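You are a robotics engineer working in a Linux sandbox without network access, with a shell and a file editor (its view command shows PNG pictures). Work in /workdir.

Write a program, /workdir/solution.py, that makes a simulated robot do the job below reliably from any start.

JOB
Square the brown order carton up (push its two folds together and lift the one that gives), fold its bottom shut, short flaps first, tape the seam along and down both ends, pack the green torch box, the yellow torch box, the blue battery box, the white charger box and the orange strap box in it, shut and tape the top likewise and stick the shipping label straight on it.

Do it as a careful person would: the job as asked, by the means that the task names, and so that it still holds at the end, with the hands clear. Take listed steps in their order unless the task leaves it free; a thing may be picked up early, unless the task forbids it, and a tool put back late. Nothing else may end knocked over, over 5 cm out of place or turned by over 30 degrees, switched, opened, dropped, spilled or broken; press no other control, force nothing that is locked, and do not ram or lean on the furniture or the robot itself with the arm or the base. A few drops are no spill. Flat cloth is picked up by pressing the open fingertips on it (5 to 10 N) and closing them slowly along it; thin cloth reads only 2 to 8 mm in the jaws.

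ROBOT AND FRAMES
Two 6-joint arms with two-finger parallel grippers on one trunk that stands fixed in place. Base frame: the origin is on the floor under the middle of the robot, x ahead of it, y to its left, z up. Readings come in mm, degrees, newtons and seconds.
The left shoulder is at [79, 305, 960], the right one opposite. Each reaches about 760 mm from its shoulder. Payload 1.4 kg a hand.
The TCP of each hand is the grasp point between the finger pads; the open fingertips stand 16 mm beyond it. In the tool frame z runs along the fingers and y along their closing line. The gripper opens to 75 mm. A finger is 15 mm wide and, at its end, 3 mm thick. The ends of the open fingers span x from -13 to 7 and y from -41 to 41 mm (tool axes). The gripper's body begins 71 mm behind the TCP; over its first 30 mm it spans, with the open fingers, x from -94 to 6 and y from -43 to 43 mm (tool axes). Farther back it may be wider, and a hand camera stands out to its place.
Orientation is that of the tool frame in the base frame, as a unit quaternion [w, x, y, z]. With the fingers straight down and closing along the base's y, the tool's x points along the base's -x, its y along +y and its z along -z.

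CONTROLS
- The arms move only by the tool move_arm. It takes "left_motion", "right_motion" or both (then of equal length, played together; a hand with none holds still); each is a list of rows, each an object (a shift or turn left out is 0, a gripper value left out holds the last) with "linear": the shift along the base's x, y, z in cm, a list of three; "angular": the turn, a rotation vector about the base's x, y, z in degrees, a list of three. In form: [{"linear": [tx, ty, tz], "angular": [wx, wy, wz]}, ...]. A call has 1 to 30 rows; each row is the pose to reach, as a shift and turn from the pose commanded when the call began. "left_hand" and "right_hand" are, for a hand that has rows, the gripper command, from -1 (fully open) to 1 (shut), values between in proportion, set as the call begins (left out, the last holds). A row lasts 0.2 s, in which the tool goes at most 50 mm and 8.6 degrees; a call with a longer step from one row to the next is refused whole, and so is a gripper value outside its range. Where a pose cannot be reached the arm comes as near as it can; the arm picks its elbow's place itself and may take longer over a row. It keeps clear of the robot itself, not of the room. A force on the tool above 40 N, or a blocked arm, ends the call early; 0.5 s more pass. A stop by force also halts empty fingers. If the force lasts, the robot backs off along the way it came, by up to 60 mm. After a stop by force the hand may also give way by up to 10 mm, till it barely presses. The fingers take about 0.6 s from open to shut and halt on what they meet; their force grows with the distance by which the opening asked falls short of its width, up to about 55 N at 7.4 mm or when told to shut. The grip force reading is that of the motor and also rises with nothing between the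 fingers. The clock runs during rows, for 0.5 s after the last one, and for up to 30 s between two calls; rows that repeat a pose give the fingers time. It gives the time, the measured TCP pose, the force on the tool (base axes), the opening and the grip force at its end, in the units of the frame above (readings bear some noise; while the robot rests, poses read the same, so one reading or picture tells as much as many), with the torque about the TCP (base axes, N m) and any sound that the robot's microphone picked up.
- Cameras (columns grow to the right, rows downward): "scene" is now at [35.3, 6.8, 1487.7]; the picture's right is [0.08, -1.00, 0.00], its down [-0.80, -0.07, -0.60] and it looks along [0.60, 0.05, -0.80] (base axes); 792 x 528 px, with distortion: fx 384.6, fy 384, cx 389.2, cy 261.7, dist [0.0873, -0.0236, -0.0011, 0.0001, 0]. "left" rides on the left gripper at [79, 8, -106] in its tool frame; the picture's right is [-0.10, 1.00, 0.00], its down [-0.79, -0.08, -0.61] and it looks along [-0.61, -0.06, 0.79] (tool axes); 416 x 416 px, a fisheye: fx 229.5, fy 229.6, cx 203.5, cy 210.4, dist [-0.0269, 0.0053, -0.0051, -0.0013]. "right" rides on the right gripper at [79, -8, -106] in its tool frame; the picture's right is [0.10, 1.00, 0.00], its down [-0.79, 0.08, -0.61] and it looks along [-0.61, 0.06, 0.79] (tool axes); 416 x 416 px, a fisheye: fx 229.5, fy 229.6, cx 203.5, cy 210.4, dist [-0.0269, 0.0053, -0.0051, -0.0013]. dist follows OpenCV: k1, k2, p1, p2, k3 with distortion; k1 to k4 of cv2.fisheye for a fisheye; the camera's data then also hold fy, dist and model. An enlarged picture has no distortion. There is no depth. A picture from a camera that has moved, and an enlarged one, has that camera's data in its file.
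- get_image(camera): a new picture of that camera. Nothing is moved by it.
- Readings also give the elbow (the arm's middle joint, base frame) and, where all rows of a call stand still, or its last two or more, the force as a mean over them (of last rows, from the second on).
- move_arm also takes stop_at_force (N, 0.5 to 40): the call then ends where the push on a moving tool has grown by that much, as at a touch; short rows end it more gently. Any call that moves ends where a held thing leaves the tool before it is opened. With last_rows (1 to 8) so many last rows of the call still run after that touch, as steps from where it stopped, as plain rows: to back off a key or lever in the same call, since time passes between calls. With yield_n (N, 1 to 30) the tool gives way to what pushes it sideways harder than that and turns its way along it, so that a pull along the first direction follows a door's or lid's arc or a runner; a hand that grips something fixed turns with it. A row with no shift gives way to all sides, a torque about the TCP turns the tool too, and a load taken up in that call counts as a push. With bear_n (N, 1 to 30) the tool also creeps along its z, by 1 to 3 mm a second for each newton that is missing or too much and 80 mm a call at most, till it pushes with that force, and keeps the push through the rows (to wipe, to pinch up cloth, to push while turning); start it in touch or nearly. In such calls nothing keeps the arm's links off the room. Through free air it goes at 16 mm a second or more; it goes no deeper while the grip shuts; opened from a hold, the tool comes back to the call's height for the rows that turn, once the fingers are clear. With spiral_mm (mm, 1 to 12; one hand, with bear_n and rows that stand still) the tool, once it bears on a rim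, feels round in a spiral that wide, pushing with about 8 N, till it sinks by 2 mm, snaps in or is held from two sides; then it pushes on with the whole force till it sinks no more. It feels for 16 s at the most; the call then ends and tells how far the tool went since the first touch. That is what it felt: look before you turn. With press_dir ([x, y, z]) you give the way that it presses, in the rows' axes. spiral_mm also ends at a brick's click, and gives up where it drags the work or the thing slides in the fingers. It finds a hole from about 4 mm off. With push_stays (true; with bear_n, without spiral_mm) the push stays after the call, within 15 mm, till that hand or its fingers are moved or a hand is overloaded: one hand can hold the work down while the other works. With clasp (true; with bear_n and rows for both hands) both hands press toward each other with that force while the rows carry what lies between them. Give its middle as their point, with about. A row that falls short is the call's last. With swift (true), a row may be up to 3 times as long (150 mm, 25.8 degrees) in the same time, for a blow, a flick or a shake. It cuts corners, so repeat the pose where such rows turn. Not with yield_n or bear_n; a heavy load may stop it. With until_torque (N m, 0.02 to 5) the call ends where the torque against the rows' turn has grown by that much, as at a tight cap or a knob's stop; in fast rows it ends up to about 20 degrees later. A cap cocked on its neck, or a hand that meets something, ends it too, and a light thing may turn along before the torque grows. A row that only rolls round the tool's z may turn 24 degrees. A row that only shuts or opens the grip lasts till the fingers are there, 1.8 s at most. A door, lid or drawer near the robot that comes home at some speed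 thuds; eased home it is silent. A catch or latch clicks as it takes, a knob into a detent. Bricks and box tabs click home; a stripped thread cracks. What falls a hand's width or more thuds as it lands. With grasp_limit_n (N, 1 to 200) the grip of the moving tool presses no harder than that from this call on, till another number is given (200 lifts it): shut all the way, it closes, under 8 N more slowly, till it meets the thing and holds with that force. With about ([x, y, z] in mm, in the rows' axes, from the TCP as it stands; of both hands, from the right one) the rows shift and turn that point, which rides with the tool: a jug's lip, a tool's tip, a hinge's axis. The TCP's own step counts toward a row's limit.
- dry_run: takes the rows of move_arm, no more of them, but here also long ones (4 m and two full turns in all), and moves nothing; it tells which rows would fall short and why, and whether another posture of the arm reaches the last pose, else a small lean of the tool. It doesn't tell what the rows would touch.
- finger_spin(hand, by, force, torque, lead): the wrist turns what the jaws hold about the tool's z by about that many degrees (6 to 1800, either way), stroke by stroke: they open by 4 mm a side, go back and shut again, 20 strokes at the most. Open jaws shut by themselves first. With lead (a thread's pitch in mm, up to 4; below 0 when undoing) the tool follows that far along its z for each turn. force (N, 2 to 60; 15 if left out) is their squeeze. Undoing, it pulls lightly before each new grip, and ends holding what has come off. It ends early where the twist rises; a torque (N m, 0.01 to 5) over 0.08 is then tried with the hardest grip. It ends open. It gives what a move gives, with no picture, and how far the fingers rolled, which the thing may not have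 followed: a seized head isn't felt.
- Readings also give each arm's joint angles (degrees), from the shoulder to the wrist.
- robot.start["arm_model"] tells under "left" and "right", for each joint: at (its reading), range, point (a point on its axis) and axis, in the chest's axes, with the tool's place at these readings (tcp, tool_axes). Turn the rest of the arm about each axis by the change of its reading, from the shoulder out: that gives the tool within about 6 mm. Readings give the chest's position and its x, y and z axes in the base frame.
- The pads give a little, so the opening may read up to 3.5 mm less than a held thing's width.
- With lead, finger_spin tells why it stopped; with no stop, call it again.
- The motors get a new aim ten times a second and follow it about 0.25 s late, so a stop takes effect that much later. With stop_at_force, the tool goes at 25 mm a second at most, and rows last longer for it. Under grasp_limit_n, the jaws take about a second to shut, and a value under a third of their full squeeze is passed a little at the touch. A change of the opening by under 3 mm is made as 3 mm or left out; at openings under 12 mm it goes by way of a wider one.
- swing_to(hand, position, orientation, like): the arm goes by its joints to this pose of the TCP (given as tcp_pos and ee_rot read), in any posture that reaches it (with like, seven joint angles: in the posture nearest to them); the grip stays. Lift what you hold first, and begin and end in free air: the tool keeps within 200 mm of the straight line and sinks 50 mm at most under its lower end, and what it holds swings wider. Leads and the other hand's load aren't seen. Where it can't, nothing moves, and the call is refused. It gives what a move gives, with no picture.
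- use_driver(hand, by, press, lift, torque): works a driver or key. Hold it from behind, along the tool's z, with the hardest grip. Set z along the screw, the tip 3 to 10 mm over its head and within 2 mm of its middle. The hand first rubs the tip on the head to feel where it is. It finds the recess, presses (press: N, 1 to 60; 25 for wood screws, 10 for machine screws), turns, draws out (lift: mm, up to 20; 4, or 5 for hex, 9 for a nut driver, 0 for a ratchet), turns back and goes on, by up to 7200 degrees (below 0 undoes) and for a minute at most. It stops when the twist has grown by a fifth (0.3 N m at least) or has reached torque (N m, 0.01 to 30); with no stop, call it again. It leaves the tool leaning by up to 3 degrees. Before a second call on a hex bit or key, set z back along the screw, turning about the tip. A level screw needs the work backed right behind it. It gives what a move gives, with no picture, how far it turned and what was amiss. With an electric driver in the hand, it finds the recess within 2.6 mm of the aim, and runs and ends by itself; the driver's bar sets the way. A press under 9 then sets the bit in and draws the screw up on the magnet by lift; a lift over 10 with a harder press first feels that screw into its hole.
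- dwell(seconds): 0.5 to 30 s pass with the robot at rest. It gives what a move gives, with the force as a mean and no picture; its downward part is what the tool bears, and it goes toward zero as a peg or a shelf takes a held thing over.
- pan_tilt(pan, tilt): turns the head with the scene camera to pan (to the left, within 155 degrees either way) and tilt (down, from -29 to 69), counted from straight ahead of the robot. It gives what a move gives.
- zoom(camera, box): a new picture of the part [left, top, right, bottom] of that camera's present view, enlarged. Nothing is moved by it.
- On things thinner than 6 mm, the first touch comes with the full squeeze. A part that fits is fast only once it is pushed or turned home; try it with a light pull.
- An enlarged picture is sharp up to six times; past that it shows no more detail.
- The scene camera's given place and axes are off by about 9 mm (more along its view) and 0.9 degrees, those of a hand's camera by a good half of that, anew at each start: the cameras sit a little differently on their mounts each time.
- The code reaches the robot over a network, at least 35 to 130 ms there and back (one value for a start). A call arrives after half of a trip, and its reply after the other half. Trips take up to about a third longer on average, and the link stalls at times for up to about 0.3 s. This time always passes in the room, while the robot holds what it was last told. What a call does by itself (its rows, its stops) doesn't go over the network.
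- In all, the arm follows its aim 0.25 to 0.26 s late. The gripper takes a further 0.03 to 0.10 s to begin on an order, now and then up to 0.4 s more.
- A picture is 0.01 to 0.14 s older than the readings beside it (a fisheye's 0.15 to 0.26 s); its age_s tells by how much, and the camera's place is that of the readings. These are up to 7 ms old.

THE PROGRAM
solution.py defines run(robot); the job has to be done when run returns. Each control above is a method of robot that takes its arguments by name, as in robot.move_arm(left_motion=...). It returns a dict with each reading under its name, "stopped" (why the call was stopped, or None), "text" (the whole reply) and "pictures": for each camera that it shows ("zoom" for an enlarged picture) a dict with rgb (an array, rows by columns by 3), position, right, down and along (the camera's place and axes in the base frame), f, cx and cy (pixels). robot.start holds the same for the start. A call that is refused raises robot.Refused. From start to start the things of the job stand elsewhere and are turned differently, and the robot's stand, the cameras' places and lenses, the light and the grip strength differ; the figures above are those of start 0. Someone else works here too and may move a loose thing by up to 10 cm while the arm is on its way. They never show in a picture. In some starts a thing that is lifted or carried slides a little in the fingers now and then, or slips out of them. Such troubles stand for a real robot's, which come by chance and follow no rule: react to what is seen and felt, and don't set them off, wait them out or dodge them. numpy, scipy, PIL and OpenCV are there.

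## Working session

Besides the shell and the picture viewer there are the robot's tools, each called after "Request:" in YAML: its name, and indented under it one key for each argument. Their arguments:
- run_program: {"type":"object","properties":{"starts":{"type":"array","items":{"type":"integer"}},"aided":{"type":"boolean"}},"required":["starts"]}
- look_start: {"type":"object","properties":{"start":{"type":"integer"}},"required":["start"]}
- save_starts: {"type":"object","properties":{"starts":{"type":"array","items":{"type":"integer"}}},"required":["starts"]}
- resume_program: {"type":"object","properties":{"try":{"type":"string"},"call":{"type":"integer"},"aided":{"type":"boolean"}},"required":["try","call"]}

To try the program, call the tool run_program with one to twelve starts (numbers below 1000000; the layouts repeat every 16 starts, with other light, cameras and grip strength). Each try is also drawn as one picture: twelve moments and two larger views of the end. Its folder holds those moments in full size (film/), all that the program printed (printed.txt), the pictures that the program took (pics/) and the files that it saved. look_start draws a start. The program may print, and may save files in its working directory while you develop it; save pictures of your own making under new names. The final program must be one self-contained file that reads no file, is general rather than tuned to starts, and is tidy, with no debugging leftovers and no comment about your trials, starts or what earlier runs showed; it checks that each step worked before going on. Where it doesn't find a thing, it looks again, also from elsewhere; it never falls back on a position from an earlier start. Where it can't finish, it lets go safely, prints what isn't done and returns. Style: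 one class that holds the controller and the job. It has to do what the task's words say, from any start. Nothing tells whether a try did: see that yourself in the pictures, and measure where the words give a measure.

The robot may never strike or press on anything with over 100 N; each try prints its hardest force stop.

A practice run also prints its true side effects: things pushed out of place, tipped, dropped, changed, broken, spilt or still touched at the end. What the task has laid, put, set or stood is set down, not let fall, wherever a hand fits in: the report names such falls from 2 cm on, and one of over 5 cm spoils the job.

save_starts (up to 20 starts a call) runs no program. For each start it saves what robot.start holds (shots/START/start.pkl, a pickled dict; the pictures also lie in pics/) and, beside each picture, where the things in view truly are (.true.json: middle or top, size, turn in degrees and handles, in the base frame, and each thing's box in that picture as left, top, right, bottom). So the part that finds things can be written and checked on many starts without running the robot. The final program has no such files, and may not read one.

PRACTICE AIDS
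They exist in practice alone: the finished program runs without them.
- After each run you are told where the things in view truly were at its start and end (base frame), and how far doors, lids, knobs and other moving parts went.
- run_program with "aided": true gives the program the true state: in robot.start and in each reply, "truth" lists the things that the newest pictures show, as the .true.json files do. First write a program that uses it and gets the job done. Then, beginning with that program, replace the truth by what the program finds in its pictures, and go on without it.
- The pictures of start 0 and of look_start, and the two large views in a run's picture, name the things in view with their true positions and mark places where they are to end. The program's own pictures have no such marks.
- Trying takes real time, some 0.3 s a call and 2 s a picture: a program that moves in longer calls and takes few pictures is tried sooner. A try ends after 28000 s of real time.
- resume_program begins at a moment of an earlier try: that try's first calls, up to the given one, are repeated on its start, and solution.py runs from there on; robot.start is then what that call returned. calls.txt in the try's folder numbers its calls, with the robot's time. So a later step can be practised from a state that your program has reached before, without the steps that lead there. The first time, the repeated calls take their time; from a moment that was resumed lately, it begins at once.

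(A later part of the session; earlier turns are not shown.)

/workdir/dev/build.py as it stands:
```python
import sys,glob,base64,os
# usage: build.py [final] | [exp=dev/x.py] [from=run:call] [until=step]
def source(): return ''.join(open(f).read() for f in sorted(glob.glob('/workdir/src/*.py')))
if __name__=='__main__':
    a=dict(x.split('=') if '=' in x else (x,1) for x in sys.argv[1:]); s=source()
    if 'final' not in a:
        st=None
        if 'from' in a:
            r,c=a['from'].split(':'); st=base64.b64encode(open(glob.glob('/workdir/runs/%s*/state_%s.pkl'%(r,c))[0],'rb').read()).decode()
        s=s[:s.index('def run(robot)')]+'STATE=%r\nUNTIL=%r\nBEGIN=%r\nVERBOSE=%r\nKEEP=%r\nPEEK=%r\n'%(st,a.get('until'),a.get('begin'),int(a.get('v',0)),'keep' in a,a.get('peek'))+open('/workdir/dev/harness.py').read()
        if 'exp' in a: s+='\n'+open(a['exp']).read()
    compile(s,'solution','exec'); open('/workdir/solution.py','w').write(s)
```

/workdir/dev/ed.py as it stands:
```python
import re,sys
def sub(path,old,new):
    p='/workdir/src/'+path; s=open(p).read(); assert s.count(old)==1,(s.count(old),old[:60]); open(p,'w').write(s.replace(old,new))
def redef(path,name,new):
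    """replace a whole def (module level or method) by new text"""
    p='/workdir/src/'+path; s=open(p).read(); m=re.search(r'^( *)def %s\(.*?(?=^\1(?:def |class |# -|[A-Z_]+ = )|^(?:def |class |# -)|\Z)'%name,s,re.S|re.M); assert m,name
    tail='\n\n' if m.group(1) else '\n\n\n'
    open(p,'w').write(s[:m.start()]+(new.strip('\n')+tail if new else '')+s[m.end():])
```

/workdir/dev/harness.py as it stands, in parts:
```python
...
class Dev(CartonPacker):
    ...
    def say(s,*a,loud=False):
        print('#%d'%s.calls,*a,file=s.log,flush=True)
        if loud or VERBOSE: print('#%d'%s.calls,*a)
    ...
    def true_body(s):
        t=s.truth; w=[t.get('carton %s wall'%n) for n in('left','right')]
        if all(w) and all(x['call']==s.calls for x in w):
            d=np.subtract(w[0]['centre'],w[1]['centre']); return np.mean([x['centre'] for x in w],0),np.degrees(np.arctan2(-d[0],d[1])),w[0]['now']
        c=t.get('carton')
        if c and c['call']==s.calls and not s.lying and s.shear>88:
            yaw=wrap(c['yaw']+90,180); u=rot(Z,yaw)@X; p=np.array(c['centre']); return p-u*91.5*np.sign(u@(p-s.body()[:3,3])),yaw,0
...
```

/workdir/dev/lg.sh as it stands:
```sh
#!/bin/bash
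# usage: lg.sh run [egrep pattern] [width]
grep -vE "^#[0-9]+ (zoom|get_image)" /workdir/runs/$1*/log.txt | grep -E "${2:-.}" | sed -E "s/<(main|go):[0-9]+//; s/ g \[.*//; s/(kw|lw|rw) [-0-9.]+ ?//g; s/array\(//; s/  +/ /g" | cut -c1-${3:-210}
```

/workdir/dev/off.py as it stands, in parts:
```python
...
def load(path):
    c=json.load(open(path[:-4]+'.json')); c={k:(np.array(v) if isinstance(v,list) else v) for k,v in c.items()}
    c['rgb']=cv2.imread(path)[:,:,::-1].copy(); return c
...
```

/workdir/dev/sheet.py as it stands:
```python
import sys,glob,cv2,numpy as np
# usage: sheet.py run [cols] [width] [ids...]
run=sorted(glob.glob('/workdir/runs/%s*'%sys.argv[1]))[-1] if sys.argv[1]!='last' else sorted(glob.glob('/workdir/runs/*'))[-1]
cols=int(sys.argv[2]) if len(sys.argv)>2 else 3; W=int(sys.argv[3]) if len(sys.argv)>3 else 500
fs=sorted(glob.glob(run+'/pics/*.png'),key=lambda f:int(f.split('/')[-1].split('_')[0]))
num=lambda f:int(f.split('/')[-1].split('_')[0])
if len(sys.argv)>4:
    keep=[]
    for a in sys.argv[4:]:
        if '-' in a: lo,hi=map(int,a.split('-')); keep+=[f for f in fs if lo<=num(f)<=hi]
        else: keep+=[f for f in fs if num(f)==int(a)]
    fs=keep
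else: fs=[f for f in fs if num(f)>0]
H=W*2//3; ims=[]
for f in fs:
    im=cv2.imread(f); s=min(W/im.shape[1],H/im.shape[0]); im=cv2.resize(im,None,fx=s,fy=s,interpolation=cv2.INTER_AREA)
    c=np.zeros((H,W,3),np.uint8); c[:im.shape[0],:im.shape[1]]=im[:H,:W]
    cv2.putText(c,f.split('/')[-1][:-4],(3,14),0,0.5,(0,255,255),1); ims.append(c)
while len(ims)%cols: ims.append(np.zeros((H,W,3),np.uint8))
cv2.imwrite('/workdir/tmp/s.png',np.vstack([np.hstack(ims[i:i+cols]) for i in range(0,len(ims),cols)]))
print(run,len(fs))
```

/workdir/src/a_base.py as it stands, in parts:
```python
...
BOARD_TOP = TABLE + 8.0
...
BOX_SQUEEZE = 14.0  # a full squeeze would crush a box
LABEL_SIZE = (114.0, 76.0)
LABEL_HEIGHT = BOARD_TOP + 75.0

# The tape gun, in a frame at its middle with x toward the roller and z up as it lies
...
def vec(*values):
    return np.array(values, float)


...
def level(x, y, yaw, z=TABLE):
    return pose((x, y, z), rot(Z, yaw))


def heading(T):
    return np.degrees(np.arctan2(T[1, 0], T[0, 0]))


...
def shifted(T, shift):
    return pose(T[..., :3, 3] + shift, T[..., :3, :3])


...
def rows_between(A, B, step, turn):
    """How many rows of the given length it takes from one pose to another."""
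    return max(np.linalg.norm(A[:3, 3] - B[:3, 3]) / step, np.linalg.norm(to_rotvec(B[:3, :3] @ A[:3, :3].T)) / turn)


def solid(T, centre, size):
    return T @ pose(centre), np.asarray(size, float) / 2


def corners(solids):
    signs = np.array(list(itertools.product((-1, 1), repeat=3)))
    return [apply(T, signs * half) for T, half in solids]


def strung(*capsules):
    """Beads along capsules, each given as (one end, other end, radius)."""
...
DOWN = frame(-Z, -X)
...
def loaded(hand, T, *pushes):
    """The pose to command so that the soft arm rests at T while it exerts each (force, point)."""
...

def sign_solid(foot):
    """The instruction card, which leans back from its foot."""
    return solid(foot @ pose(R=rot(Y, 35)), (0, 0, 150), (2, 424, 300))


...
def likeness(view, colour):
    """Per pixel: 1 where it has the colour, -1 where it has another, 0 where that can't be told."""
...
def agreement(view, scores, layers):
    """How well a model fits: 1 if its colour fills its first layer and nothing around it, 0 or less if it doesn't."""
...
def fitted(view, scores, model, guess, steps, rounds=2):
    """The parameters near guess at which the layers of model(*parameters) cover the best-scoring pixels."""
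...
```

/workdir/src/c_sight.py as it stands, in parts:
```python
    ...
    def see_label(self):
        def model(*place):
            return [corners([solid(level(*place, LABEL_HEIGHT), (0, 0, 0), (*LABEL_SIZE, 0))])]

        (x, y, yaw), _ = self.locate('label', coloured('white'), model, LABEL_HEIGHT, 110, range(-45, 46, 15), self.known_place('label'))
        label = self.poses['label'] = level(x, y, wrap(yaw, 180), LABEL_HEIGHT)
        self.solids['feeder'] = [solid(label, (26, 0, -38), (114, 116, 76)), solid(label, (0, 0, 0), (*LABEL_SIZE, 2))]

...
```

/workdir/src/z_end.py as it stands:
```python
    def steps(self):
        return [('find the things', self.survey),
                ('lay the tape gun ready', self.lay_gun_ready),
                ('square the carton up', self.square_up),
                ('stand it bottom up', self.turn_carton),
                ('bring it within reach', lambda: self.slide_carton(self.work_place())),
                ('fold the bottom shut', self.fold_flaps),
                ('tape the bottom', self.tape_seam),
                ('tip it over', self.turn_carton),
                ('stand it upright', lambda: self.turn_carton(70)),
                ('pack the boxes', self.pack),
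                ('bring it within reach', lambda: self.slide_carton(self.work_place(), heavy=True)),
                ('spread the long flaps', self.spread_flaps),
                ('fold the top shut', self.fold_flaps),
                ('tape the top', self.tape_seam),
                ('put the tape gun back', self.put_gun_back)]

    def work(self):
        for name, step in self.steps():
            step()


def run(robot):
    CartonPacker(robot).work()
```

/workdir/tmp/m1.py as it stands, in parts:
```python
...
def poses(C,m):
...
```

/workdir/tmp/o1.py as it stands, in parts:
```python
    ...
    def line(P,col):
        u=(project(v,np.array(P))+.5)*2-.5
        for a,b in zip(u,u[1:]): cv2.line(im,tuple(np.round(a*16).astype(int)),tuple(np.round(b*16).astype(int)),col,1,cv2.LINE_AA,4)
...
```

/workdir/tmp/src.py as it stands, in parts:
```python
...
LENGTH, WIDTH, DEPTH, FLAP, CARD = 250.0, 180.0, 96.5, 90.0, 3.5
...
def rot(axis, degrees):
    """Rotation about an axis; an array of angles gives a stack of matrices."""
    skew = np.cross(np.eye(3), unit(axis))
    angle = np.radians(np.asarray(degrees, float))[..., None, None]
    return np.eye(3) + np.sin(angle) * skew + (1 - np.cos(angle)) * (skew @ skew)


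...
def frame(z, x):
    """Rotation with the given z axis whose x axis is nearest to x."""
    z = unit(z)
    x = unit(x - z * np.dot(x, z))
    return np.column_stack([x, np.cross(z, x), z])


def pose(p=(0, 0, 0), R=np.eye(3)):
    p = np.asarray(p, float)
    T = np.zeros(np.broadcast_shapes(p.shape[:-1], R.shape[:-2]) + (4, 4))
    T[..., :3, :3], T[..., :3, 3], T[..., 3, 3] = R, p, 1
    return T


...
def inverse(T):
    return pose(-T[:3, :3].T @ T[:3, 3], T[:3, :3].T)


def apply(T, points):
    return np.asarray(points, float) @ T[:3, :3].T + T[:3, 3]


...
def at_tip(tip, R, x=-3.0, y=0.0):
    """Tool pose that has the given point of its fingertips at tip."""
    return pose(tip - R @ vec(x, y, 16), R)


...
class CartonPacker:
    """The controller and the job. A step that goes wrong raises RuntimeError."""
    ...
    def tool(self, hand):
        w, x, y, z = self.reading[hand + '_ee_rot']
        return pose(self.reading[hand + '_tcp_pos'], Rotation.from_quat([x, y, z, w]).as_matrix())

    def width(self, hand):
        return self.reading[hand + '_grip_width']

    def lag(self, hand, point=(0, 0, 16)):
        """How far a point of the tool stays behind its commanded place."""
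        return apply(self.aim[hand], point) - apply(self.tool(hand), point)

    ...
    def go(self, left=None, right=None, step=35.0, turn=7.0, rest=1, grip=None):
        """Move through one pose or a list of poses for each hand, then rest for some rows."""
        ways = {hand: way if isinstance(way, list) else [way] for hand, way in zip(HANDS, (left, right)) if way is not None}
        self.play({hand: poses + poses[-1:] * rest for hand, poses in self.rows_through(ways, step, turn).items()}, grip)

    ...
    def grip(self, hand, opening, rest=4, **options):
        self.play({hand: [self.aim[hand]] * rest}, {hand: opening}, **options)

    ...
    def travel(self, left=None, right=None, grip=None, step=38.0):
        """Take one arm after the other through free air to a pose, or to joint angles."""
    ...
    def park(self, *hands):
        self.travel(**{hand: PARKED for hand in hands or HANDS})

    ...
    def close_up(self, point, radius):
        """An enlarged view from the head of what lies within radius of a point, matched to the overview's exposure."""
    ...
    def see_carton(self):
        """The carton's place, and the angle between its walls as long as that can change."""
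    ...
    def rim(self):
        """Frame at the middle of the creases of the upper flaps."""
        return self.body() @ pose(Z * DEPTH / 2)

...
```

Request:
resume_program:
  try: "096_start9"
  call: 432
  aided: true

```text
start 9: the program ran to its end; ended at 829 s after 18 calls; force stops 0; side effects: od label is still touched; picture: runs/097_start9/film.png
truly, at the start (base frame, mm): brown order carton middle [399.0, 126.0, 742.0], turned -87.0 degrees; green torch box middle [551.0, 375.0, 776.0], turned -128.0 degrees; brown order carton inside top [357.0, 124.0, 833.0], turned -87.0 degrees; yellow torch box middle [480.0, 431.0, 776.0], turned -128.0 degrees; blue battery box middle [450.0, 521.0, 759.0], turned -128.0 degrees; white charger box middle [385.0, 440.0, 765.0], turned -128.0 degrees; orange strap box middle [363.0, 524.0, 760.0], turned -128.0 degrees; shipping label middle [488.0, -412.0, 823.0], turned -83.0 degrees; brown order carton back bottom flap middle [314.0, -58.0, 752.0], turned to 0.0 degrees (shut 90.0, open 0.0); brown order carton front bottom flap middle [305.0, 122.0, 742.0], turned to 0.0 degrees (shut 90.0, open 0.0); brown order carton back wall middle [407.0, -54.0, 752.0], turned to 178.0 degrees (shut 90.0, open 0.0); brown order carton left bottom flap middle [308.0, 157.0, 749.0], turned to 0.0 degrees (shut 90.0, open 0.0); order board middle [457.0, 449.0, 744.0], turned -128.0 degrees; brown order carton left wall middle [397.0, 161.0, 749.0], turned to 2.0 degrees (shut 90.0, open 0.0); brown order carton back top flap middle [501.0, -49.0, 752.0], turned to 0.0 degrees (shut 90.0, open 0.0); brown order carton left top flap middle [487.0, 165.0, 749.0], turned to 0.0 degrees (shut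 90.0, open 0.0)
truly, at the end (base frame, mm): shipping label middle [432.0, -419.0, 896.0], turned -85.0 degrees; label feeder middle [514.0, -409.0, 785.0], turned -83.0 degrees; packing tools board middle [416.0, -350.0, 744.0], turned -83.0 degrees; red tape gun middle [400.0, -268.0, 777.0], turned 7.0 degrees
truly, parts that move: brown order carton back bottom flap turns from 90 (shut) to 0 (open) degrees: 0 at the start, 0 to 0 on the way, 0 at the end; brown order carton front bottom flap turns from 90 (shut) to 0 (open) degrees: 0 at the start, 0 to 0 on the way, 0 at the end; brown order carton back wall turns from 90 (shut) to 0 (open) degrees: 178 at the start, 90.4 to 178 on the way, 90.4 at the end; brown order carton left bottom flap turns from 90 (shut) to 0 (open) degrees: 0 at the start, 0 to 0 on the way, 0 at the end; brown order carton left wall turns from 90 (shut) to 0 (open) degrees: 2 at the start, 2 to 89.6 on the way, 89.6 at the end; brown order carton back top flap turns from 90 (shut) to 0 (open) degrees: 0 at the start, 0 to 90.2 on the way, 90.2 at the end; brown order carton left top flap turns from 90 (shut) to 0 (open) degrees: 0 at the start, 0 to 89.9 on the way, 89.9 at the end; brown order carton right wall turns from 90 (shut) to 0 (open) degrees: 89.6 at the start, 89.6 to 89.6 on the way, 89.6 at the end
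#437 at tcp [ 435.2 -415.3  829.7] w 35.8 F [0.1, 0.7, 0.5] ({'centre': [488.0, -412.0, 823.0], 'size': [76.0, 114.0, 0.0], 'yaw': -83.0, 'tilt': 0, 'foot_top_z': [822.0, 824.0]}, array([-2.6, 18.9, 49.8])) ['rip', 'snap', 'rip', 'snap', 'rip', 'rip', 'rip', 'rip', 'rip', 'rip', 'rip', 'rip', 'rip', 'rip', 'rip', 'rip', 'snap', 'rip', 'snap']
#439 shut tcp [ 437.4 -417.3  836.6] w 0.2 F [-3.1, -1.2, 2.0] ({'centre': [493.0, -415.0, 832.0], 'size': [76.0, 114.0, 0.0], 'yaw': -84.0, 'tilt': 0, 'foot_top_z': [823.0, 841.0]}, array([-4.3, 20.5, 51.8])) []
#441 (-10, 0, 6) tcp [ 428.9 -415.9  837.4] w 0.2 F [1.7, 0.7, -0.6] ({'centre': [485.0, -412.0, 832.0], 'size': [76.0, 114.0, 0.0], 'yaw': -84.0, 'tilt': 0, 'foot_top_z': [823.0, 841.0]}, array([-2.6, 20.9, 52.4])) []
#443 (-30, 0, 20) tcp [ 407.7 -418.8  848.4] w 0.2 F [1.4, 0.6, -0.8] ({'centre': [463.0, -415.0, 838.0], 'size': [76.0, 114.0, 0.0], 'yaw': -84.0, 'tilt': 14, 'foot_top_z': [823.0, 852.0]}, array([-2.3, 16.8, 53.8])) []
#445 (-50, 0, 50) tcp [ 387.7 -421.6  878.6] w 0.2 F [1.0, -0.7, -0.7] ({'centre': [438.0, -419.0, 853.0], 'size': [76.0, 114.0, 0.0], 'yaw': -85.0, 'tilt': 33, 'foot_top_z': [823.0, 882.0]}, array([-2.7,  1.1, 56.4])) []
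#447 (-50, 0, 100) tcp [ 385.8 -420.9  927.2] w 0.2 F [1.4, 0.0, -0.8] ({'centre': [432.0, -419.0, 895.0], 'size': [76.0, 114.0, 0.0], 'yaw': -85.0, 'tilt': 40, 'foot_top_z': [861.0, 930.0]}, array([-3.2, -6.5, 55.9])) []
#448 END step 15 t=826 cpu=1
```

```bash
cd /workdir; python3 dev/sheet.py 097 3 520; ls runs/097*/pics | grep png | tr '\n' ' '
```

```text
/workdir/runs/097_start9 10
495_zoom.png 496_zoom.png 500_zoom.png 503_zoom.png 505_zoom.png 507_zoom.png 509_zoom.png 511_zoom.png 512_right.png 513_scene.png 
```

View /workdir/tmp/s.png

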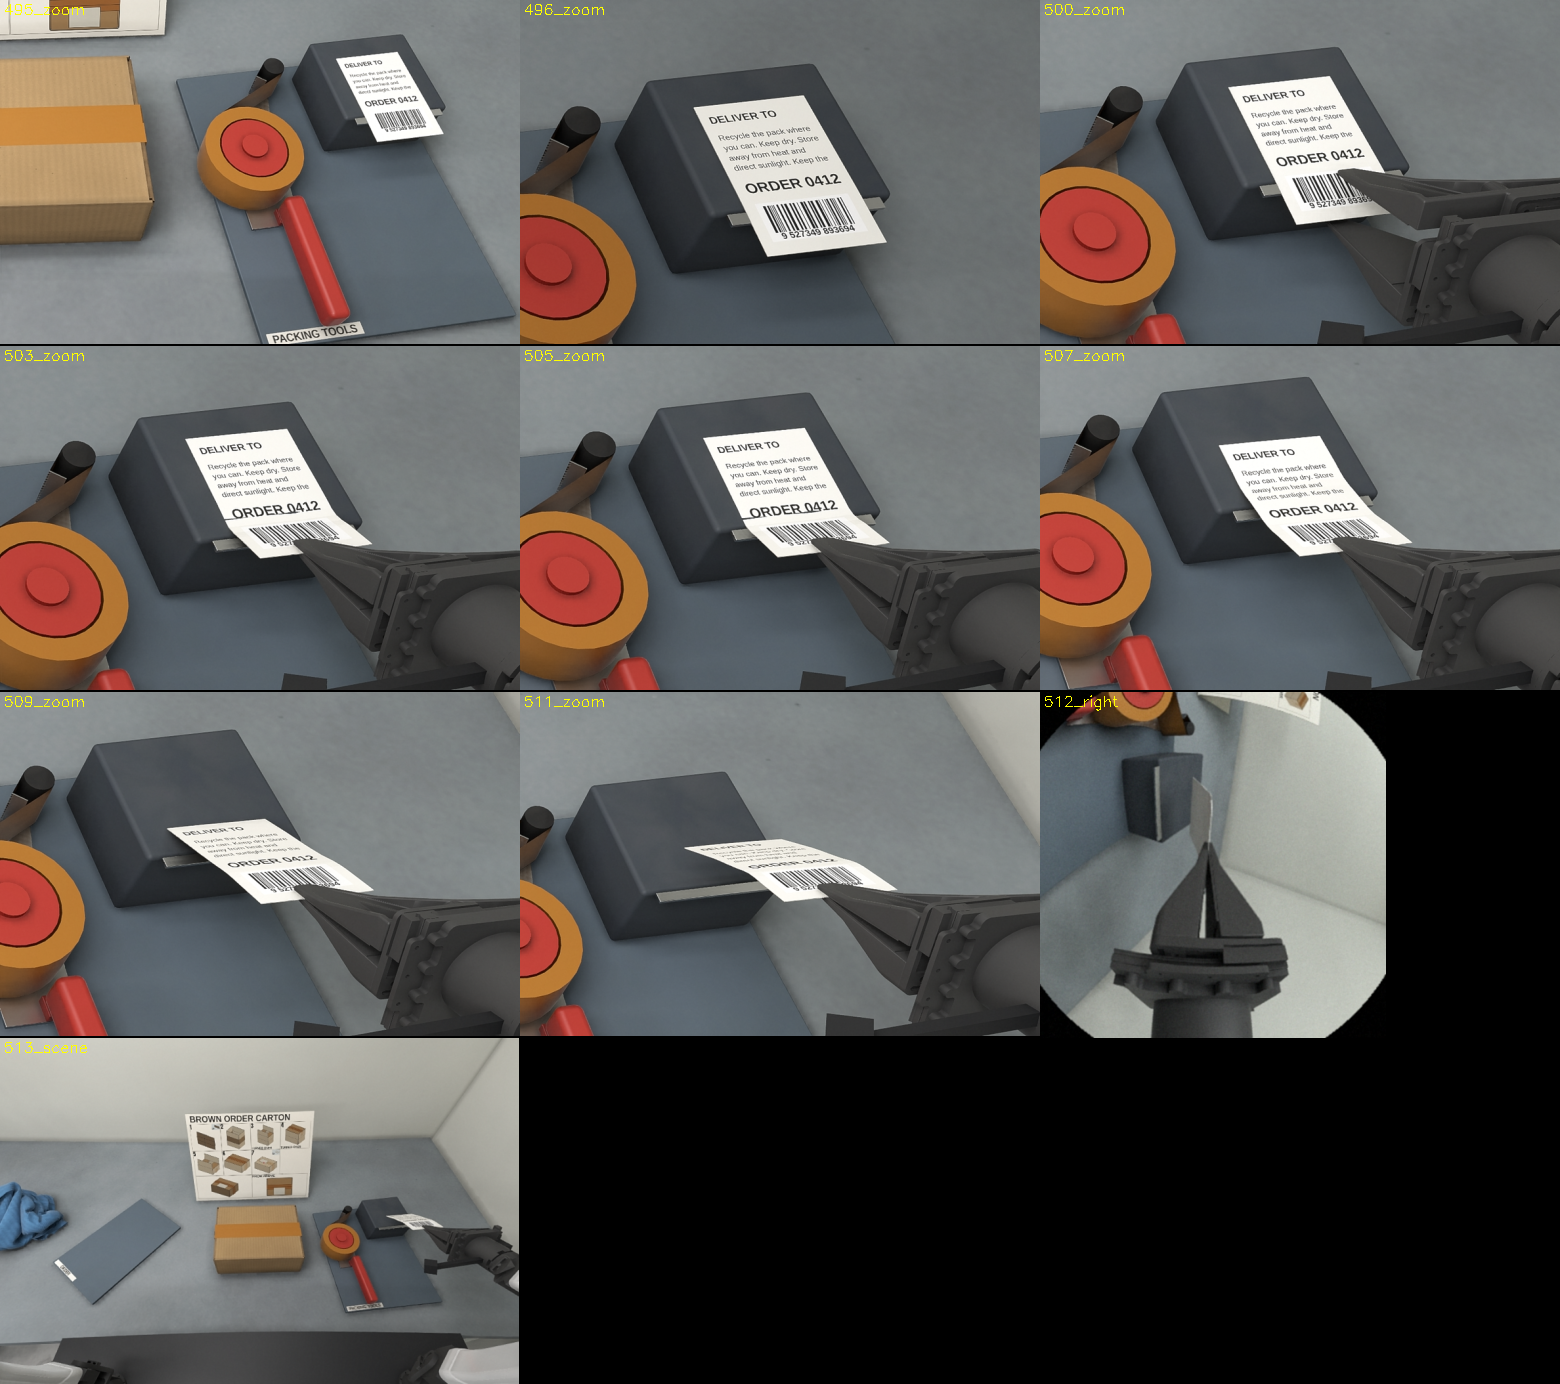

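```bash
cd /workdir; cat > dev/e53.py <<'E'
def lab(c,tag):
    T=c.tool('right'); rim=c.rim(); c.close_up(apply(rim,(-43,0,20)),110); t=c.truth.get('shipping label')
    c.say(tag,'tip',apply(inverse(rim)@T,(-3,0,16)),'lag',c.lag('right'),'w',c.width('right'),t and t['call']==c.calls and (apply(inverse(rim),t['centre']),t['yaw'],t['tilt'],t['foot_top_z']),[s for s in c.sounds if s],loud=True); c.sounds=[]
def main(c):
    c.see_carton(); rim=c.rim()
    def at(x,y,h,pitch=22): return rim@pose((x,y,CARD/2+h),rot(Z,90))@at_tip(0*X,rot(Y,pitch)@rot(X,90)@frame(X,-Z))
    c.travel(right=at(-43,-25,90),step=25); c.go(right=at(-43,-25,70),step=8,rest=2); lab(c,'70')
    for st in ((-43,-25,55),(-43,-31,42),(-49,-31,42),(-43,-36,28),(-43,-39,15),(-43,-41,4),(-43,-41,-4)):
        c.go(right=at(*st),step=5,rest=2); lab(c,str(st))
    c.load['right']=None; c.grip('right',12); lab(c,'open')
    c.go(right=at(-43,-70,4),step=5,rest=2); lab(c,'out')
    c.go(right=at(-43,-100,40),step=10,rest=2); lab(c,'off')
E
python3 dev/build.py from=097:448 exp=dev/e53.py
```

```text
(no output)
```

Request:
resume_program:
  try: "097_start9"
  call: 448
  aided: true

```text
start 9: the program ran to its end; ended at 853 s after 26 calls; force stops 0; side effects: none; picture: runs/098_start9/film.png
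truly, at the start (base frame, mm): brown order carton middle [399.0, 126.0, 742.0], turned -87.0 degrees; green torch box middle [551.0, 375.0, 776.0], turned -128.0 degrees; brown order carton inside top [357.0, 124.0, 833.0], turned -87.0 degrees; yellow torch box middle [480.0, 431.0, 776.0], turned -128.0 degrees; blue battery box middle [450.0, 521.0, 759.0], turned -128.0 degrees; white charger box middle [385.0, 440.0, 765.0], turned -128.0 degrees; orange strap box middle [363.0, 524.0, 760.0], turned -128.0 degrees; shipping label middle [488.0, -412.0, 823.0], turned -83.0 degrees; brown order carton back bottom flap middle [314.0, -58.0, 752.0], turned to 0.0 degrees (shut 90.0, open 0.0); brown order carton front bottom flap middle [305.0, 122.0, 742.0], turned to 0.0 degrees (shut 90.0, open 0.0); brown order carton back wall middle [407.0, -54.0, 752.0], turned to 178.0 degrees (shut 90.0, open 0.0); brown order carton left bottom flap middle [308.0, 157.0, 749.0], turned to 0.0 degrees (shut 90.0, open 0.0); order board middle [457.0, 449.0, 744.0], turned -128.0 degrees; brown order carton left wall middle [397.0, 161.0, 749.0], turned to 2.0 degrees (shut 90.0, open 0.0); brown order carton back top flap middle [501.0, -49.0, 752.0], turned to 0.0 degrees (shut 90.0, open 0.0); brown order carton left top flap middle [487.0, 165.0, 749.0], turned to 0.0 degrees (shut 90.0, open 0.0)
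truly, at the end (base frame, mm): brown order carton middle [534.0, 5.0, 790.0], turned -89.0 degrees; shipping label middle [403.0, 1.0, 840.0], turned 0.0 degrees; brown order carton right top flap middle [443.0, -79.0, 834.0], turned to 89.8 degrees (shut 90.0, open 0.0); brown order carton right wall middle [444.0, -124.0, 790.0], turned to 89.6 degrees (shut 90.0, open 0.0); brown order carton back top flap middle [396.0, 1.0, 838.0], turned to 90.1 degrees (shut 90.0, open 0.0); brown order carton front top flap middle [488.0, 4.0, 838.0], turned to 90.1 degrees (shut 90.0, open 0.0); brown order carton back wall middle [351.0, 1.0, 790.0], turned to 90.4 degrees (shut 90.0, open 0.0); red tape gun middle [400.0, -268.0, 777.0], turned 7.0 degrees; brown order carton left top flap middle [441.0, 84.0, 834.0], turned to 89.8 degrees (shut 90.0, open 0.0); brown order carton left wall middle [440.0, 129.0, 790.0], turned to 89.6 degrees (shut 90.0, open 0.0); packing tools board middle [416.0, -350.0, 744.0], turned -83.0 degrees; carton leaflet middle [736.0, 21.0, 873.0], turned -89.0 degrees
truly, parts that move: brown order carton back bottom flap turns from 90 (shut) to 0 (open) degrees: 0 at the start, 0 to 0 on the way, 0 at the end; brown order carton front bottom flap turns from 90 (shut) to 0 (open) degrees: 0 at the start, 0 to 0 on the way, 0 at the end; brown order carton back wall turns from 90 (shut) to 0 (open) degrees: 178 at the start, 90.4 to 178 on the way, 90.4 at the end; brown order carton left bottom flap turns from 90 (shut) to 0 (open) degrees: 0 at the start, 0 to 0 on the way, 0 at the end; brown order carton left wall turns from 90 (shut) to 0 (open) degrees: 2 at the start, 2 to 89.6 on the way, 89.6 at the end; brown order carton back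 top flap turns from 90 (shut) to 0 (open) degrees: 0 at the start, 0 to 90.2 on the way, 90.1 at the end; brown order carton left top flap turns from 90 (shut) to 0 (open) degrees: 0 at the start, 0 to 89.9 on the way, 89.8 at the end; brown order carton right wall turns from 90 (shut) to 0 (open) degrees: 89.6 at the start, 89.6 to 89.6 on the way, 89.6 at the end
#452 70 tip [-41.7 -26.   73.2] lag [-1.3  1.  -1.4] w 0.2 (array([-42.7,   6.4,  50.8]), 0.0, 36, [858.0, 920.0]) []
#454 (-43, -25, 55) tip [-41.3 -25.4  58.6] lag [-1.8  0.4 -1.8] w 0.2 (array([-41.7,   6.4,  36.8]), 0.0, 36, [843.0, 906.0]) []
#456 (-43, -31, 42) tip [-42.3 -31.1  45. ] lag [-0.7  0.1 -1.2] w 0.2 (array([-43.7,   5.4,  27.8]), 0.0, 29, [840.0, 892.0]) []
#458 (-49, -31, 42) tip [-49.  -32.   40.5] lag [-0.   1.   3.2] w 0.2 (array([-49.7,   4.5,  24.8]), 0.0, 26, [840.0, 887.0]) []
#460 (-43, -36, 28) tip [-42.3 -36.9  30.6] lag [-0.7  0.9 -0.8] w 0.2 (array([-43.8,   2.4,  20.8]), 0.0, 20, [840.0, 878.0]) []
#462 (-43, -39, 15) tip [-41.9 -39.   18.5] lag [-1.1  0.  -1.7] w 0.2 (array([-42.8,   1.4,  14.8]), 0.0, 13, [840.0, 866.0]) []
#464 (-43, -41, 4) tip [-41.8 -40.2   8.9] lag [-1.2 -0.8 -3.1] w 0.2 (array([-42.8,   1.4,   9.8]), 0.0, 1, [840.0, 856.0]) []
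#466 (-43, -41, -4) tip [-41.9 -39.7   6.6] lag [-1.1 -1.3 -8.9] w 0.2 (array([-42.8,   1.4,   8.8]), 0.0, 0, [840.0, 854.0]) []
#468 open tip [-41.9 -40.    6. ] lag [-1.1 -1.  -8.3] w 12.0 (array([-42.8,   0.4,   5.8]), 0.0, 4, [840.0, 848.0]) []
#470 out tip [-45.  -69.    6.1] lag [ 2.  -1.  -0.4] w 12.2 (array([-42.8,  -0.6,   1.8]), 0.0, 0, [840.0, 840.0]) []
#472 off tip [ -43.2 -100.    39.7] lag [ 0.2 -0.1  2. ] w 12.2 (array([-42.8,  -0.6,   1.8]), 0.0, 0, [840.0, 840.0]) []
#472 END step 15 t=850 cpu=2
```

```bash
cd /workdir; python3 dev/sheet.py 098 4 400 $(ls runs/098*/pics | grep zoom.png | tail -11 | cut -c1-3)
```

```text
/workdir/runs/098_start9 11
```

View /workdir/tmp/s.png

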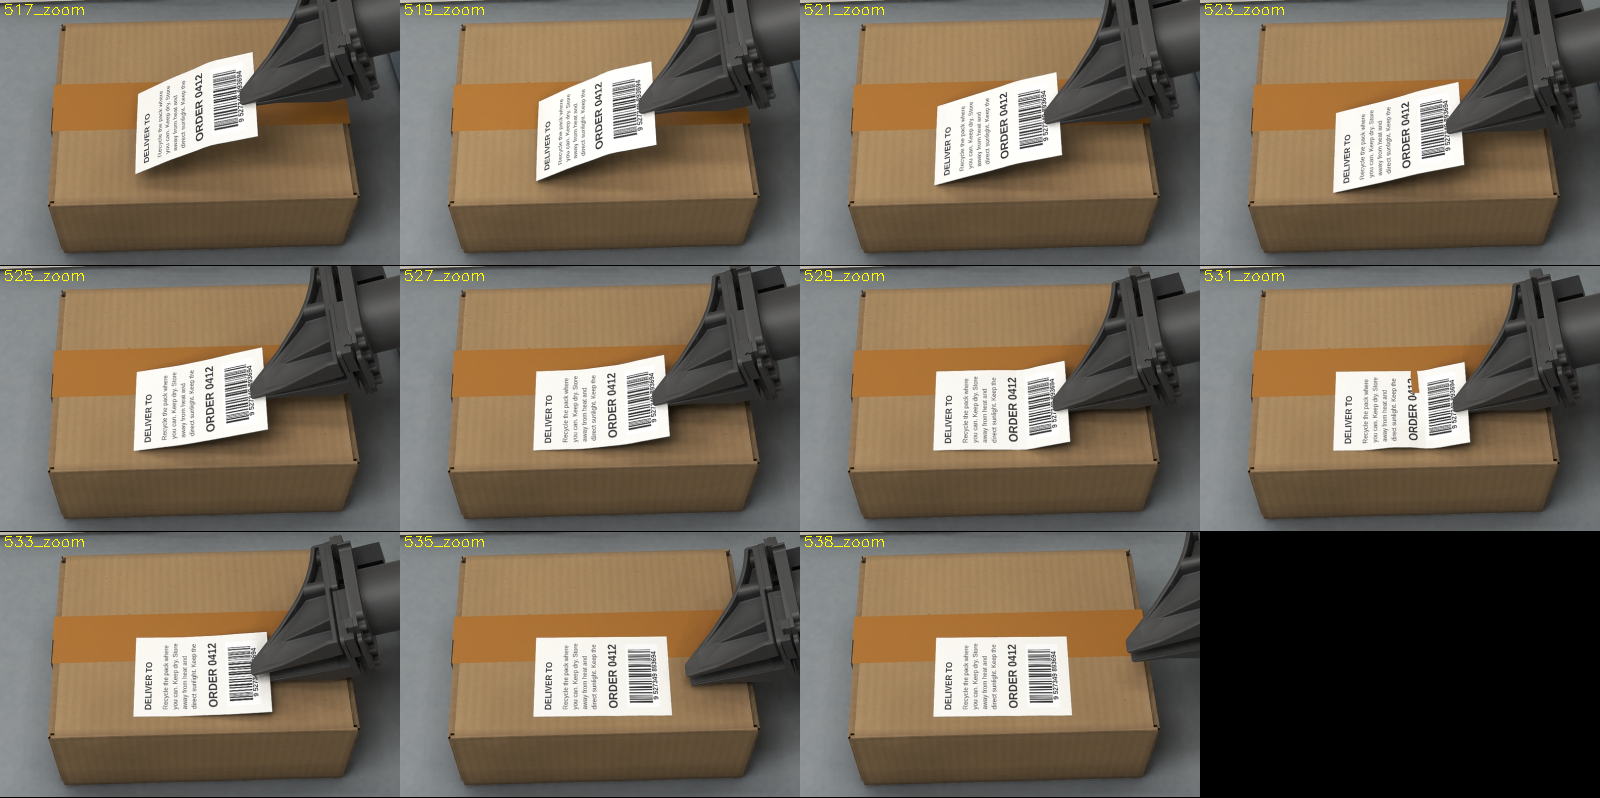

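```bash
cd /workdir; cat > src/g_label.py <<'E'
    # ------------------------------------------------------------ the label

    def pinching(self, L, pitch, height=0.0):
        """The right hand's pose that has the near end of a label at L between its fingertips."""
        return L @ at_tip(vec(PINCH_DEPTH - LABEL_SIZE[0] / 2, 0, height), rot(Y, pitch) @ rot(X, 90) @ frame(X, -Z))

    def label_at(self, L, profile):
        """The pose near L at which a label with the given profile is seen, and how well it fits there."""
        def model(*place):
            return [label_parts(level(*place, L[2, 3]), profile)]

        view = self.close_up(L[:3, 3], 100)
        scores = [likeness(view, 'white')]
        place = fitted(view, scores, model, vec(*L[:2, 3], heading(L)), (5, 5, 3))
        return level(*place, L[2, 3]), agreement(view, scores, model(*place))

    def take_label(self):
        for _ in range(4):
            self.see_label()
            L = self.poses['label']
            T, back = self.pinching(L, 28), -L[:3, 0]
            self.travel(right=shifted(T, 50 * back), grip={'right': 28})
            self.see_label()
            if rows_between(L, self.poses['label'], 6, 4) > 1:
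                continue
            self.go(right=shifted(T, 18 * back), step=10, rest=2)
            self.go(right=shifted(T, self.lag('right').clip(-8, 8)), step=8, rest=2)
            self.grip('right', 0, rest=6)
            self.go(right=[shifted(T, 12 * back + 8 * Z), shifted(T, 35 * back + 30 * Z), shifted(T, 50 * back + 100 * Z)], step=7, rest=3)
            if self.label_at(shifted(L, 50 * back + 40 * Z), HANGING)[1] > 0.4:
                self.load['right'] = strung(((0, 0, 30), (0, -12, 85), 38))
                return
            self.park('right')
        raise RuntimeError('the label could not be taken')

    def label_place(self):
        """Where the label belongs: lengthwise on the near flap, as the instruction card shows it."""
        return self.rim() @ pose((-45, 0, CARD / 2), rot(Z, 90))

    def lay_label(self):
        """Let the label down on the carton, free end first, and line it up by sight before the fingers leave it."""
        self.see_carton()
        self.travel(right=self.pinching(self.label_place(), 22, 85), step=25)
        self.see_carton()
        goal = L = self.label_place()
        for _ in range(5):
            self.go(right=self.pinching(L, 22, 22), step=7, rest=3)
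            seen, fit = self.label_at(goal, LANDING)
            if fit < 0.6:
                raise RuntimeError('the label is not where the fingers should hold it')
            if rows_between(seen, goal, 3, 0.7) < 1:
                break
            L = goal @ inverse(seen) @ L
        self.go(right=self.pinching(L, 22, 2), step=5, rest=2)
        self.load['right'] = None
        self.grip('right', 12)
        self.go(right=[shifted(self.pinching(L, 22, height), -back * L[:3, 0]) for back, height in ((30, 4), (60, 45))], step=6)

    def rub_label(self):
        """Press the label on in its middle, then rub all over it, line by line."""
        def finger(x, y, force, height=0.0):
            tip = apply(L, (x, y, height))
            return loaded('right', at_tip(tip, self.rim()[:3, :3] @ rot(X, 10) @ DOWN), (-force * Z, tip))

        self.park('right')
        self.see_carton()
        L, fit = self.label_at(self.label_place(), FLAT)
        if fit < 0.6:
            raise RuntimeError('the label does not lie on the carton')
        self.travel(right=finger(0, 0, 0, 30), grip={'right': 0})
        for x in (0, 40, -40):
            self.go(right=[finger(x, 0, 0, 12), finger(x, 0, 0), finger(x, 0, 10)], step=8, rest=3)
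            self.go(right=[finger(x, 0, 0), finger(x, 0, 0, 12)], step=15, rest=0)
        for y in (0, -15, 15, -29, 29):
            self.go(right=[finger(0, y, 0, 12), finger(0, y, 0), finger(0, y, 8)] + [finger(x, y, 8) for x in (72, -72)]
                    + [finger(-55, y, 0), finger(-55, y, 0, 12)], step=10, rest=0)
        self.go(right=finger(-55, 0, 0, 50))
        self.park()
        self.see_carton()
        L, fit = self.label_at(self.label_place(), FLAT)
        if fit < 0.6 or rows_between(L, self.label_place(), 12, 3) > 1:
            raise RuntimeError('the label is not straight')

E
python3 - <<'E'
import sys; sys.path.insert(0,'dev')
from ed import *
sub('a_base.py','''LABEL_SIZE = (114.0, 76.0)
LABEL_HEIGHT = BOARD_TOP + 75.0
''','''
# The label, and its profiles from the pinched end on: distance from its middle and height
LABEL_SIZE = (114.0, 76.0)
LABEL_HEIGHT = BOARD_TOP + 75.0
PINCH_DEPTH = 14.0
FLAT = ((-57, 0), (57, 0))
LANDING = ((-56, 29), (-22, 15), (18, 4), (55, 0))
HANGING = ((-55, 67), (-22, 49), (8, 24), (32, -2))
''')
sub('a_base.py','''def sign_solid(foot):''','''def label_parts(L, profile):
    edges = [apply(L, [(x, side * LABEL_SIZE[1] / 2, z) for side in (1, -1)]) for x, z in profile]
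    return [np.vstack(pair) for pair in zip(edges, edges[1:])]


def sign_solid(foot):''')
sub('c_sight.py',"return [corners([solid(level(*place, LABEL_HEIGHT), (0, 0, 0), (*LABEL_SIZE, 0))])]","return [label_parts(level(*place, LABEL_HEIGHT), FLAT)]")
sub('z_end.py',"('put the tape gun back', self.put_gun_back)]","""('put the tape gun back', self.put_gun_back),
                ('take the label', self.take_label),
                ('lay the label on the carton', self.lay_label),
                ('rub the label down', self.rub_label)]""")
E
cat >> dev/harness.py <<'E'
def _label(s,L,profile):
    r=CartonPacker.label_at(s,L,profile); t=s.truth.get('shipping label'); b=s.true_body()
    s.say('label_at',r[0][:3,3],'%.1f fit %.2f'%(heading(r[0]),r[1]),t and t['call']==s.calls and (t['centre'],t['yaw'],t['tilt']),b and (b[0],round(float(b[1]),1))); return r
Dev.label_at=_label
E
cat > dev/e54.py <<'E'
def main(c):
    c.work()
E
python3 dev/build.py from=096:432 keep
```

```text
(no output)
```

Request:
resume_program:
  try: "096_start9"
  call: 432
  aided: true

```text
start 9: the program ran to its end; ended at 831 s after 13 calls; force stops 0; side effects: od label is still touched; picture: runs/099_start9/film.png
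truly, at the start (base frame, mm): brown order carton middle [399.0, 126.0, 742.0], turned -87.0 degrees; green torch box middle [551.0, 375.0, 776.0], turned -128.0 degrees; brown order carton inside top [357.0, 124.0, 833.0], turned -87.0 degrees; yellow torch box middle [480.0, 431.0, 776.0], turned -128.0 degrees; blue battery box middle [450.0, 521.0, 759.0], turned -128.0 degrees; white charger box middle [385.0, 440.0, 765.0], turned -128.0 degrees; orange strap box middle [363.0, 524.0, 760.0], turned -128.0 degrees; shipping label middle [488.0, -412.0, 823.0], turned -83.0 degrees; brown order carton back bottom flap middle [314.0, -58.0, 752.0], turned to 0.0 degrees (shut 90.0, open 0.0); brown order carton front bottom flap middle [305.0, 122.0, 742.0], turned to 0.0 degrees (shut 90.0, open 0.0); brown order carton back wall middle [407.0, -54.0, 752.0], turned to 178.0 degrees (shut 90.0, open 0.0); brown order carton left bottom flap middle [308.0, 157.0, 749.0], turned to 0.0 degrees (shut 90.0, open 0.0); order board middle [457.0, 449.0, 744.0], turned -128.0 degrees; brown order carton left wall middle [397.0, 161.0, 749.0], turned to 2.0 degrees (shut 90.0, open 0.0); brown order carton back top flap middle [501.0, -49.0, 752.0], turned to 0.0 degrees (shut 90.0, open 0.0); brown order carton left top flap middle [487.0, 165.0, 749.0], turned to 0.0 degrees (shut 90.0, open 0.0)
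truly, at the end (base frame, mm): brown order carton middle [534.0, 5.0, 790.0], turned -89.0 degrees; yellow torch box middle [381.0, -7.0, 775.0], turned 91.0 degrees; shipping label middle [402.0, -4.0, 856.0], turned 0.0 degrees; brown order carton right top flap middle [444.0, -78.0, 834.0], turned to 89.9 degrees (shut 90.0, open 0.0); brown order carton back top flap middle [396.0, 1.0, 838.0], turned to 90.2 degrees (shut 90.0, open 0.0); brown order carton right wall middle [444.0, -124.0, 790.0], turned to 89.6 degrees (shut 90.0, open 0.0); brown order carton back wall middle [351.0, 1.0, 790.0], turned to 90.4 degrees (shut 90.0, open 0.0); brown order carton front top flap middle [489.0, 4.0, 838.0], turned to 90.2 degrees (shut 90.0, open 0.0); brown order carton left top flap middle [441.0, 84.0, 834.0], turned to 89.9 degrees (shut 90.0, open 0.0); brown order carton left wall middle [440.0, 130.0, 790.0], turned to 89.6 degrees (shut 90.0, open 0.0); red tape gun middle [400.0, -268.0, 777.0], turned 7.0 degrees; packing tools board middle [416.0, -350.0, 744.0], turned -83.0 degrees; carton leaflet middle [736.0, 21.0, 873.0], turned -89.0 degrees; label feeder middle [514.0, -409.0, 785.0], turned -83.0 degrees
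truly, parts that move: brown order carton back bottom flap turns from 90 (shut) to 0 (open) degrees: 0 at the start, 0 to 0 on the way, 0 at the end; brown order carton front bottom flap turns from 90 (shut) to 0 (open) degrees: 0 at the start, 0 to 0 on the way, 0 at the end; brown order carton back wall turns from 90 (shut) to 0 (open) degrees: 178 at the start, 90.4 to 178 on the way, 90.4 at the end; brown order carton left bottom flap turns from 90 (shut) to 0 (open) degrees: 0 at the start, 0 to 0 on the way, 0 at the end; brown order carton left wall turns from 90 (shut) to 0 (open) degrees: 2 at the start, 2 to 89.6 on the way, 89.6 at the end; brown order carton back top flap turns from 90 (shut) to 0 (open) degrees: 0 at the start, 0 to 90.2 on the way, 90.2 at the end; brown order carton left top flap turns from 90 (shut) to 0 (open) degrees: 0 at the start, 0 to 89.9 on the way, 89.9 at the end; brown order carton right wall turns from 90 (shut) to 0 (open) degrees: 89.6 at the start, 89.6 to 89.6 on the way, 89.6 at the end
#445 FAILED RuntimeError('the label is not where the fingers should hold it') lay_label:1662<go:1799<work:1718<main:1812<run:1817
#445 END step 16 t=831 cpu=2
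```

```bash
cd /workdir; dev/lg.sh 099 "label|heard" 170 | head -60
```

```text
#432 STEP 15 take the label t=808
#433 see_label label [ 490.6 -411.9 823. ] err [2.6 0.1 0. ] -0.5
#434 travel:758<take_label:1634 r p [ 384.4 -422.5 830.8] lag [-0.6 1.6 -0.2] F [-0.8 -0.9 0.4] w 27.8 q [-45 25 153 -47 47 60]
#435 see_label label [ 490.5 -411.9 823. ] err [2.5 0.1 0. ] -0.4
#436 take_label:1638 r p [ 414.9 -417.2 831.4] lag [ 0.7 -0.3 -1. ] F [0.3 1.3 0.8] w 27.8 q [-40 28 148 -49 50 64]
#437 take_label:1639 r p [ 434. -415.9 830.4] lag [ 0.1 0.2 -0.9] F [-0.8 -0.3 -0.3] w 27.8 q [-37 30 145 -49 52 66]
#438 grip:664<take_label:1640 r p [ 436.2 -416.2 835.8] lag [-2.3 0.3 -6.7] F [-1.6 0.3 0.7] w 0.2 q [-37 29 145 -50 51 66]
#439 take_label:1641 r p [ 383.8 -421.4 928.4] lag [-0. 0.3 2.1] F [ 0. -0.2 0.1] w 0.2 q [-45 -1 147 -16 46 60]
#440 label_at [ 443.6 -416.6 863. ] 5.2 fit 0.80 ([428.0, -418.0, 897.0], -84.0, 40) ([442.5, 3.4, 790. ]), 1.0)
#440 STEP 16 lay the label on the carton t=822
#442 travel:758<lay_label:1655 r p [399.6 -57. 932.4] lag [-1. 0.8 -1.3] F [-1.3 0.3 -0.1] w 0.2 q [ 13 29 106 18 25 30]
#444 lay_label:1659 r p [400.9 -56.7 870. ] lag [-2.2 -0. -2. ] F [-0.1 -0.3 0. ] w 0.2 q [ 13 37 110 5 25 30]
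#445 label_at [400. -0.2 840. ] 91.2 fit 0.00 ([402.0, -4.0, 856.0], 0.0, 18) ([442., 3., 790.]), 0.9)
#445 FAILED RuntimeError('the label is not where the fingers should hold it') lay_label:1662<work:1718<main:1812<run:1817
```

```bash
cd /workdir; python3 - <<'E'
import sys; sys.path.insert(0,'dev')
from ed import *
sub('g_label.py','''        self.see_carton()
        goal = L = self.label_place()
''','''        self.load['right'] = np.zeros((0, 4))  # still held, but no longer masked in pictures
        self.see_carton()
        goal = L = self.label_place()
''')
sub('g_label.py',"T, back = self.pinching(L, 28), -L[:3, 0]","T, back = self.pinching(L, 28, 4), -L[:3, 0]")
E
python3 dev/build.py from=096:432 keep
```

```text
(no output)
```

Request:
resume_program:
  try: "096_start9"
  call: 432
  aided: true

```text
start 9: the program ran to its end; ended at 917 s after 42 calls; force stops 0; side effects: none; picture: runs/100_start9/film.png
truly, at the start (base frame, mm): brown order carton middle [399.0, 126.0, 742.0], turned -87.0 degrees; green torch box middle [551.0, 375.0, 776.0], turned -128.0 degrees; brown order carton inside top [357.0, 124.0, 833.0], turned -87.0 degrees; yellow torch box middle [480.0, 431.0, 776.0], turned -128.0 degrees; blue battery box middle [450.0, 521.0, 759.0], turned -128.0 degrees; white charger box middle [385.0, 440.0, 765.0], turned -128.0 degrees; orange strap box middle [363.0, 524.0, 760.0], turned -128.0 degrees; shipping label middle [488.0, -412.0, 823.0], turned -83.0 degrees; brown order carton back bottom flap middle [314.0, -58.0, 752.0], turned to 0.0 degrees (shut 90.0, open 0.0); brown order carton front bottom flap middle [305.0, 122.0, 742.0], turned to 0.0 degrees (shut 90.0, open 0.0); brown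 order carton back wall middle [407.0, -54.0, 752.0], turned to 178.0 degrees (shut 90.0, open 0.0); brown order carton left bottom flap middle [308.0, 157.0, 749.0], turned to 0.0 degrees (shut 90.0, open 0.0); order board middle [457.0, 449.0, 744.0], turned -128.0 degrees; brown order carton left wall middle [397.0, 161.0, 749.0], turned to 2.0 degrees (shut 90.0, open 0.0); brown order carton back top flap middle [501.0, -49.0, 752.0], turned to 0.0 degrees (shut 90.0, open 0.0); brown order carton left top flap middle [487.0, 165.0, 749.0], turned to 0.0 degrees (shut 90.0, open 0.0)
truly, at the end (base frame, mm): brown order carton middle [531.0, -2.0, 790.0], turned -86.0 degrees; shipping label middle [395.0, -13.0, 840.0], turned 3.0 degrees
truly, parts that move: brown order carton back bottom flap turns from 90 (shut) to 0 (open) degrees: 0 at the start, 0 to 0 on the way, 0 at the end; brown order carton front bottom flap turns from 90 (shut) to 0 (open) degrees: 0 at the start, 0 to 0 on the way, 0 at the end; brown order carton back wall turns from 90 (shut) to 0 (open) degrees: 178 at the start, 90.4 to 178 on the way, 90.4 at the end; brown order carton left bottom flap turns from 90 (shut) to 0 (open) degrees: 0 at the start, 0 to 0 on the way, 0 at the end; brown order carton left wall turns from 90 (shut) to 0 (open) degrees: 2 at the start, 2 to 89.6 on the way, 89.6 at the end; brown order carton back top flap turns from 90 (shut) to 0 (open) degrees: 0 at the start, 0 to 90.2 on the way, 90 at the end; brown order carton left top flap turns from 90 (shut) to 0 (open) degrees: 0 at the start, 0 to 89.9 on the way, 89.7 at the end; brown order carton right wall turns from 90 (shut) to 0 (open) degrees: 89.6 at the start, 89.6 to 89.6 on the way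, 89.6 at the end
#474 END step 18 t=917 cpu=3
```

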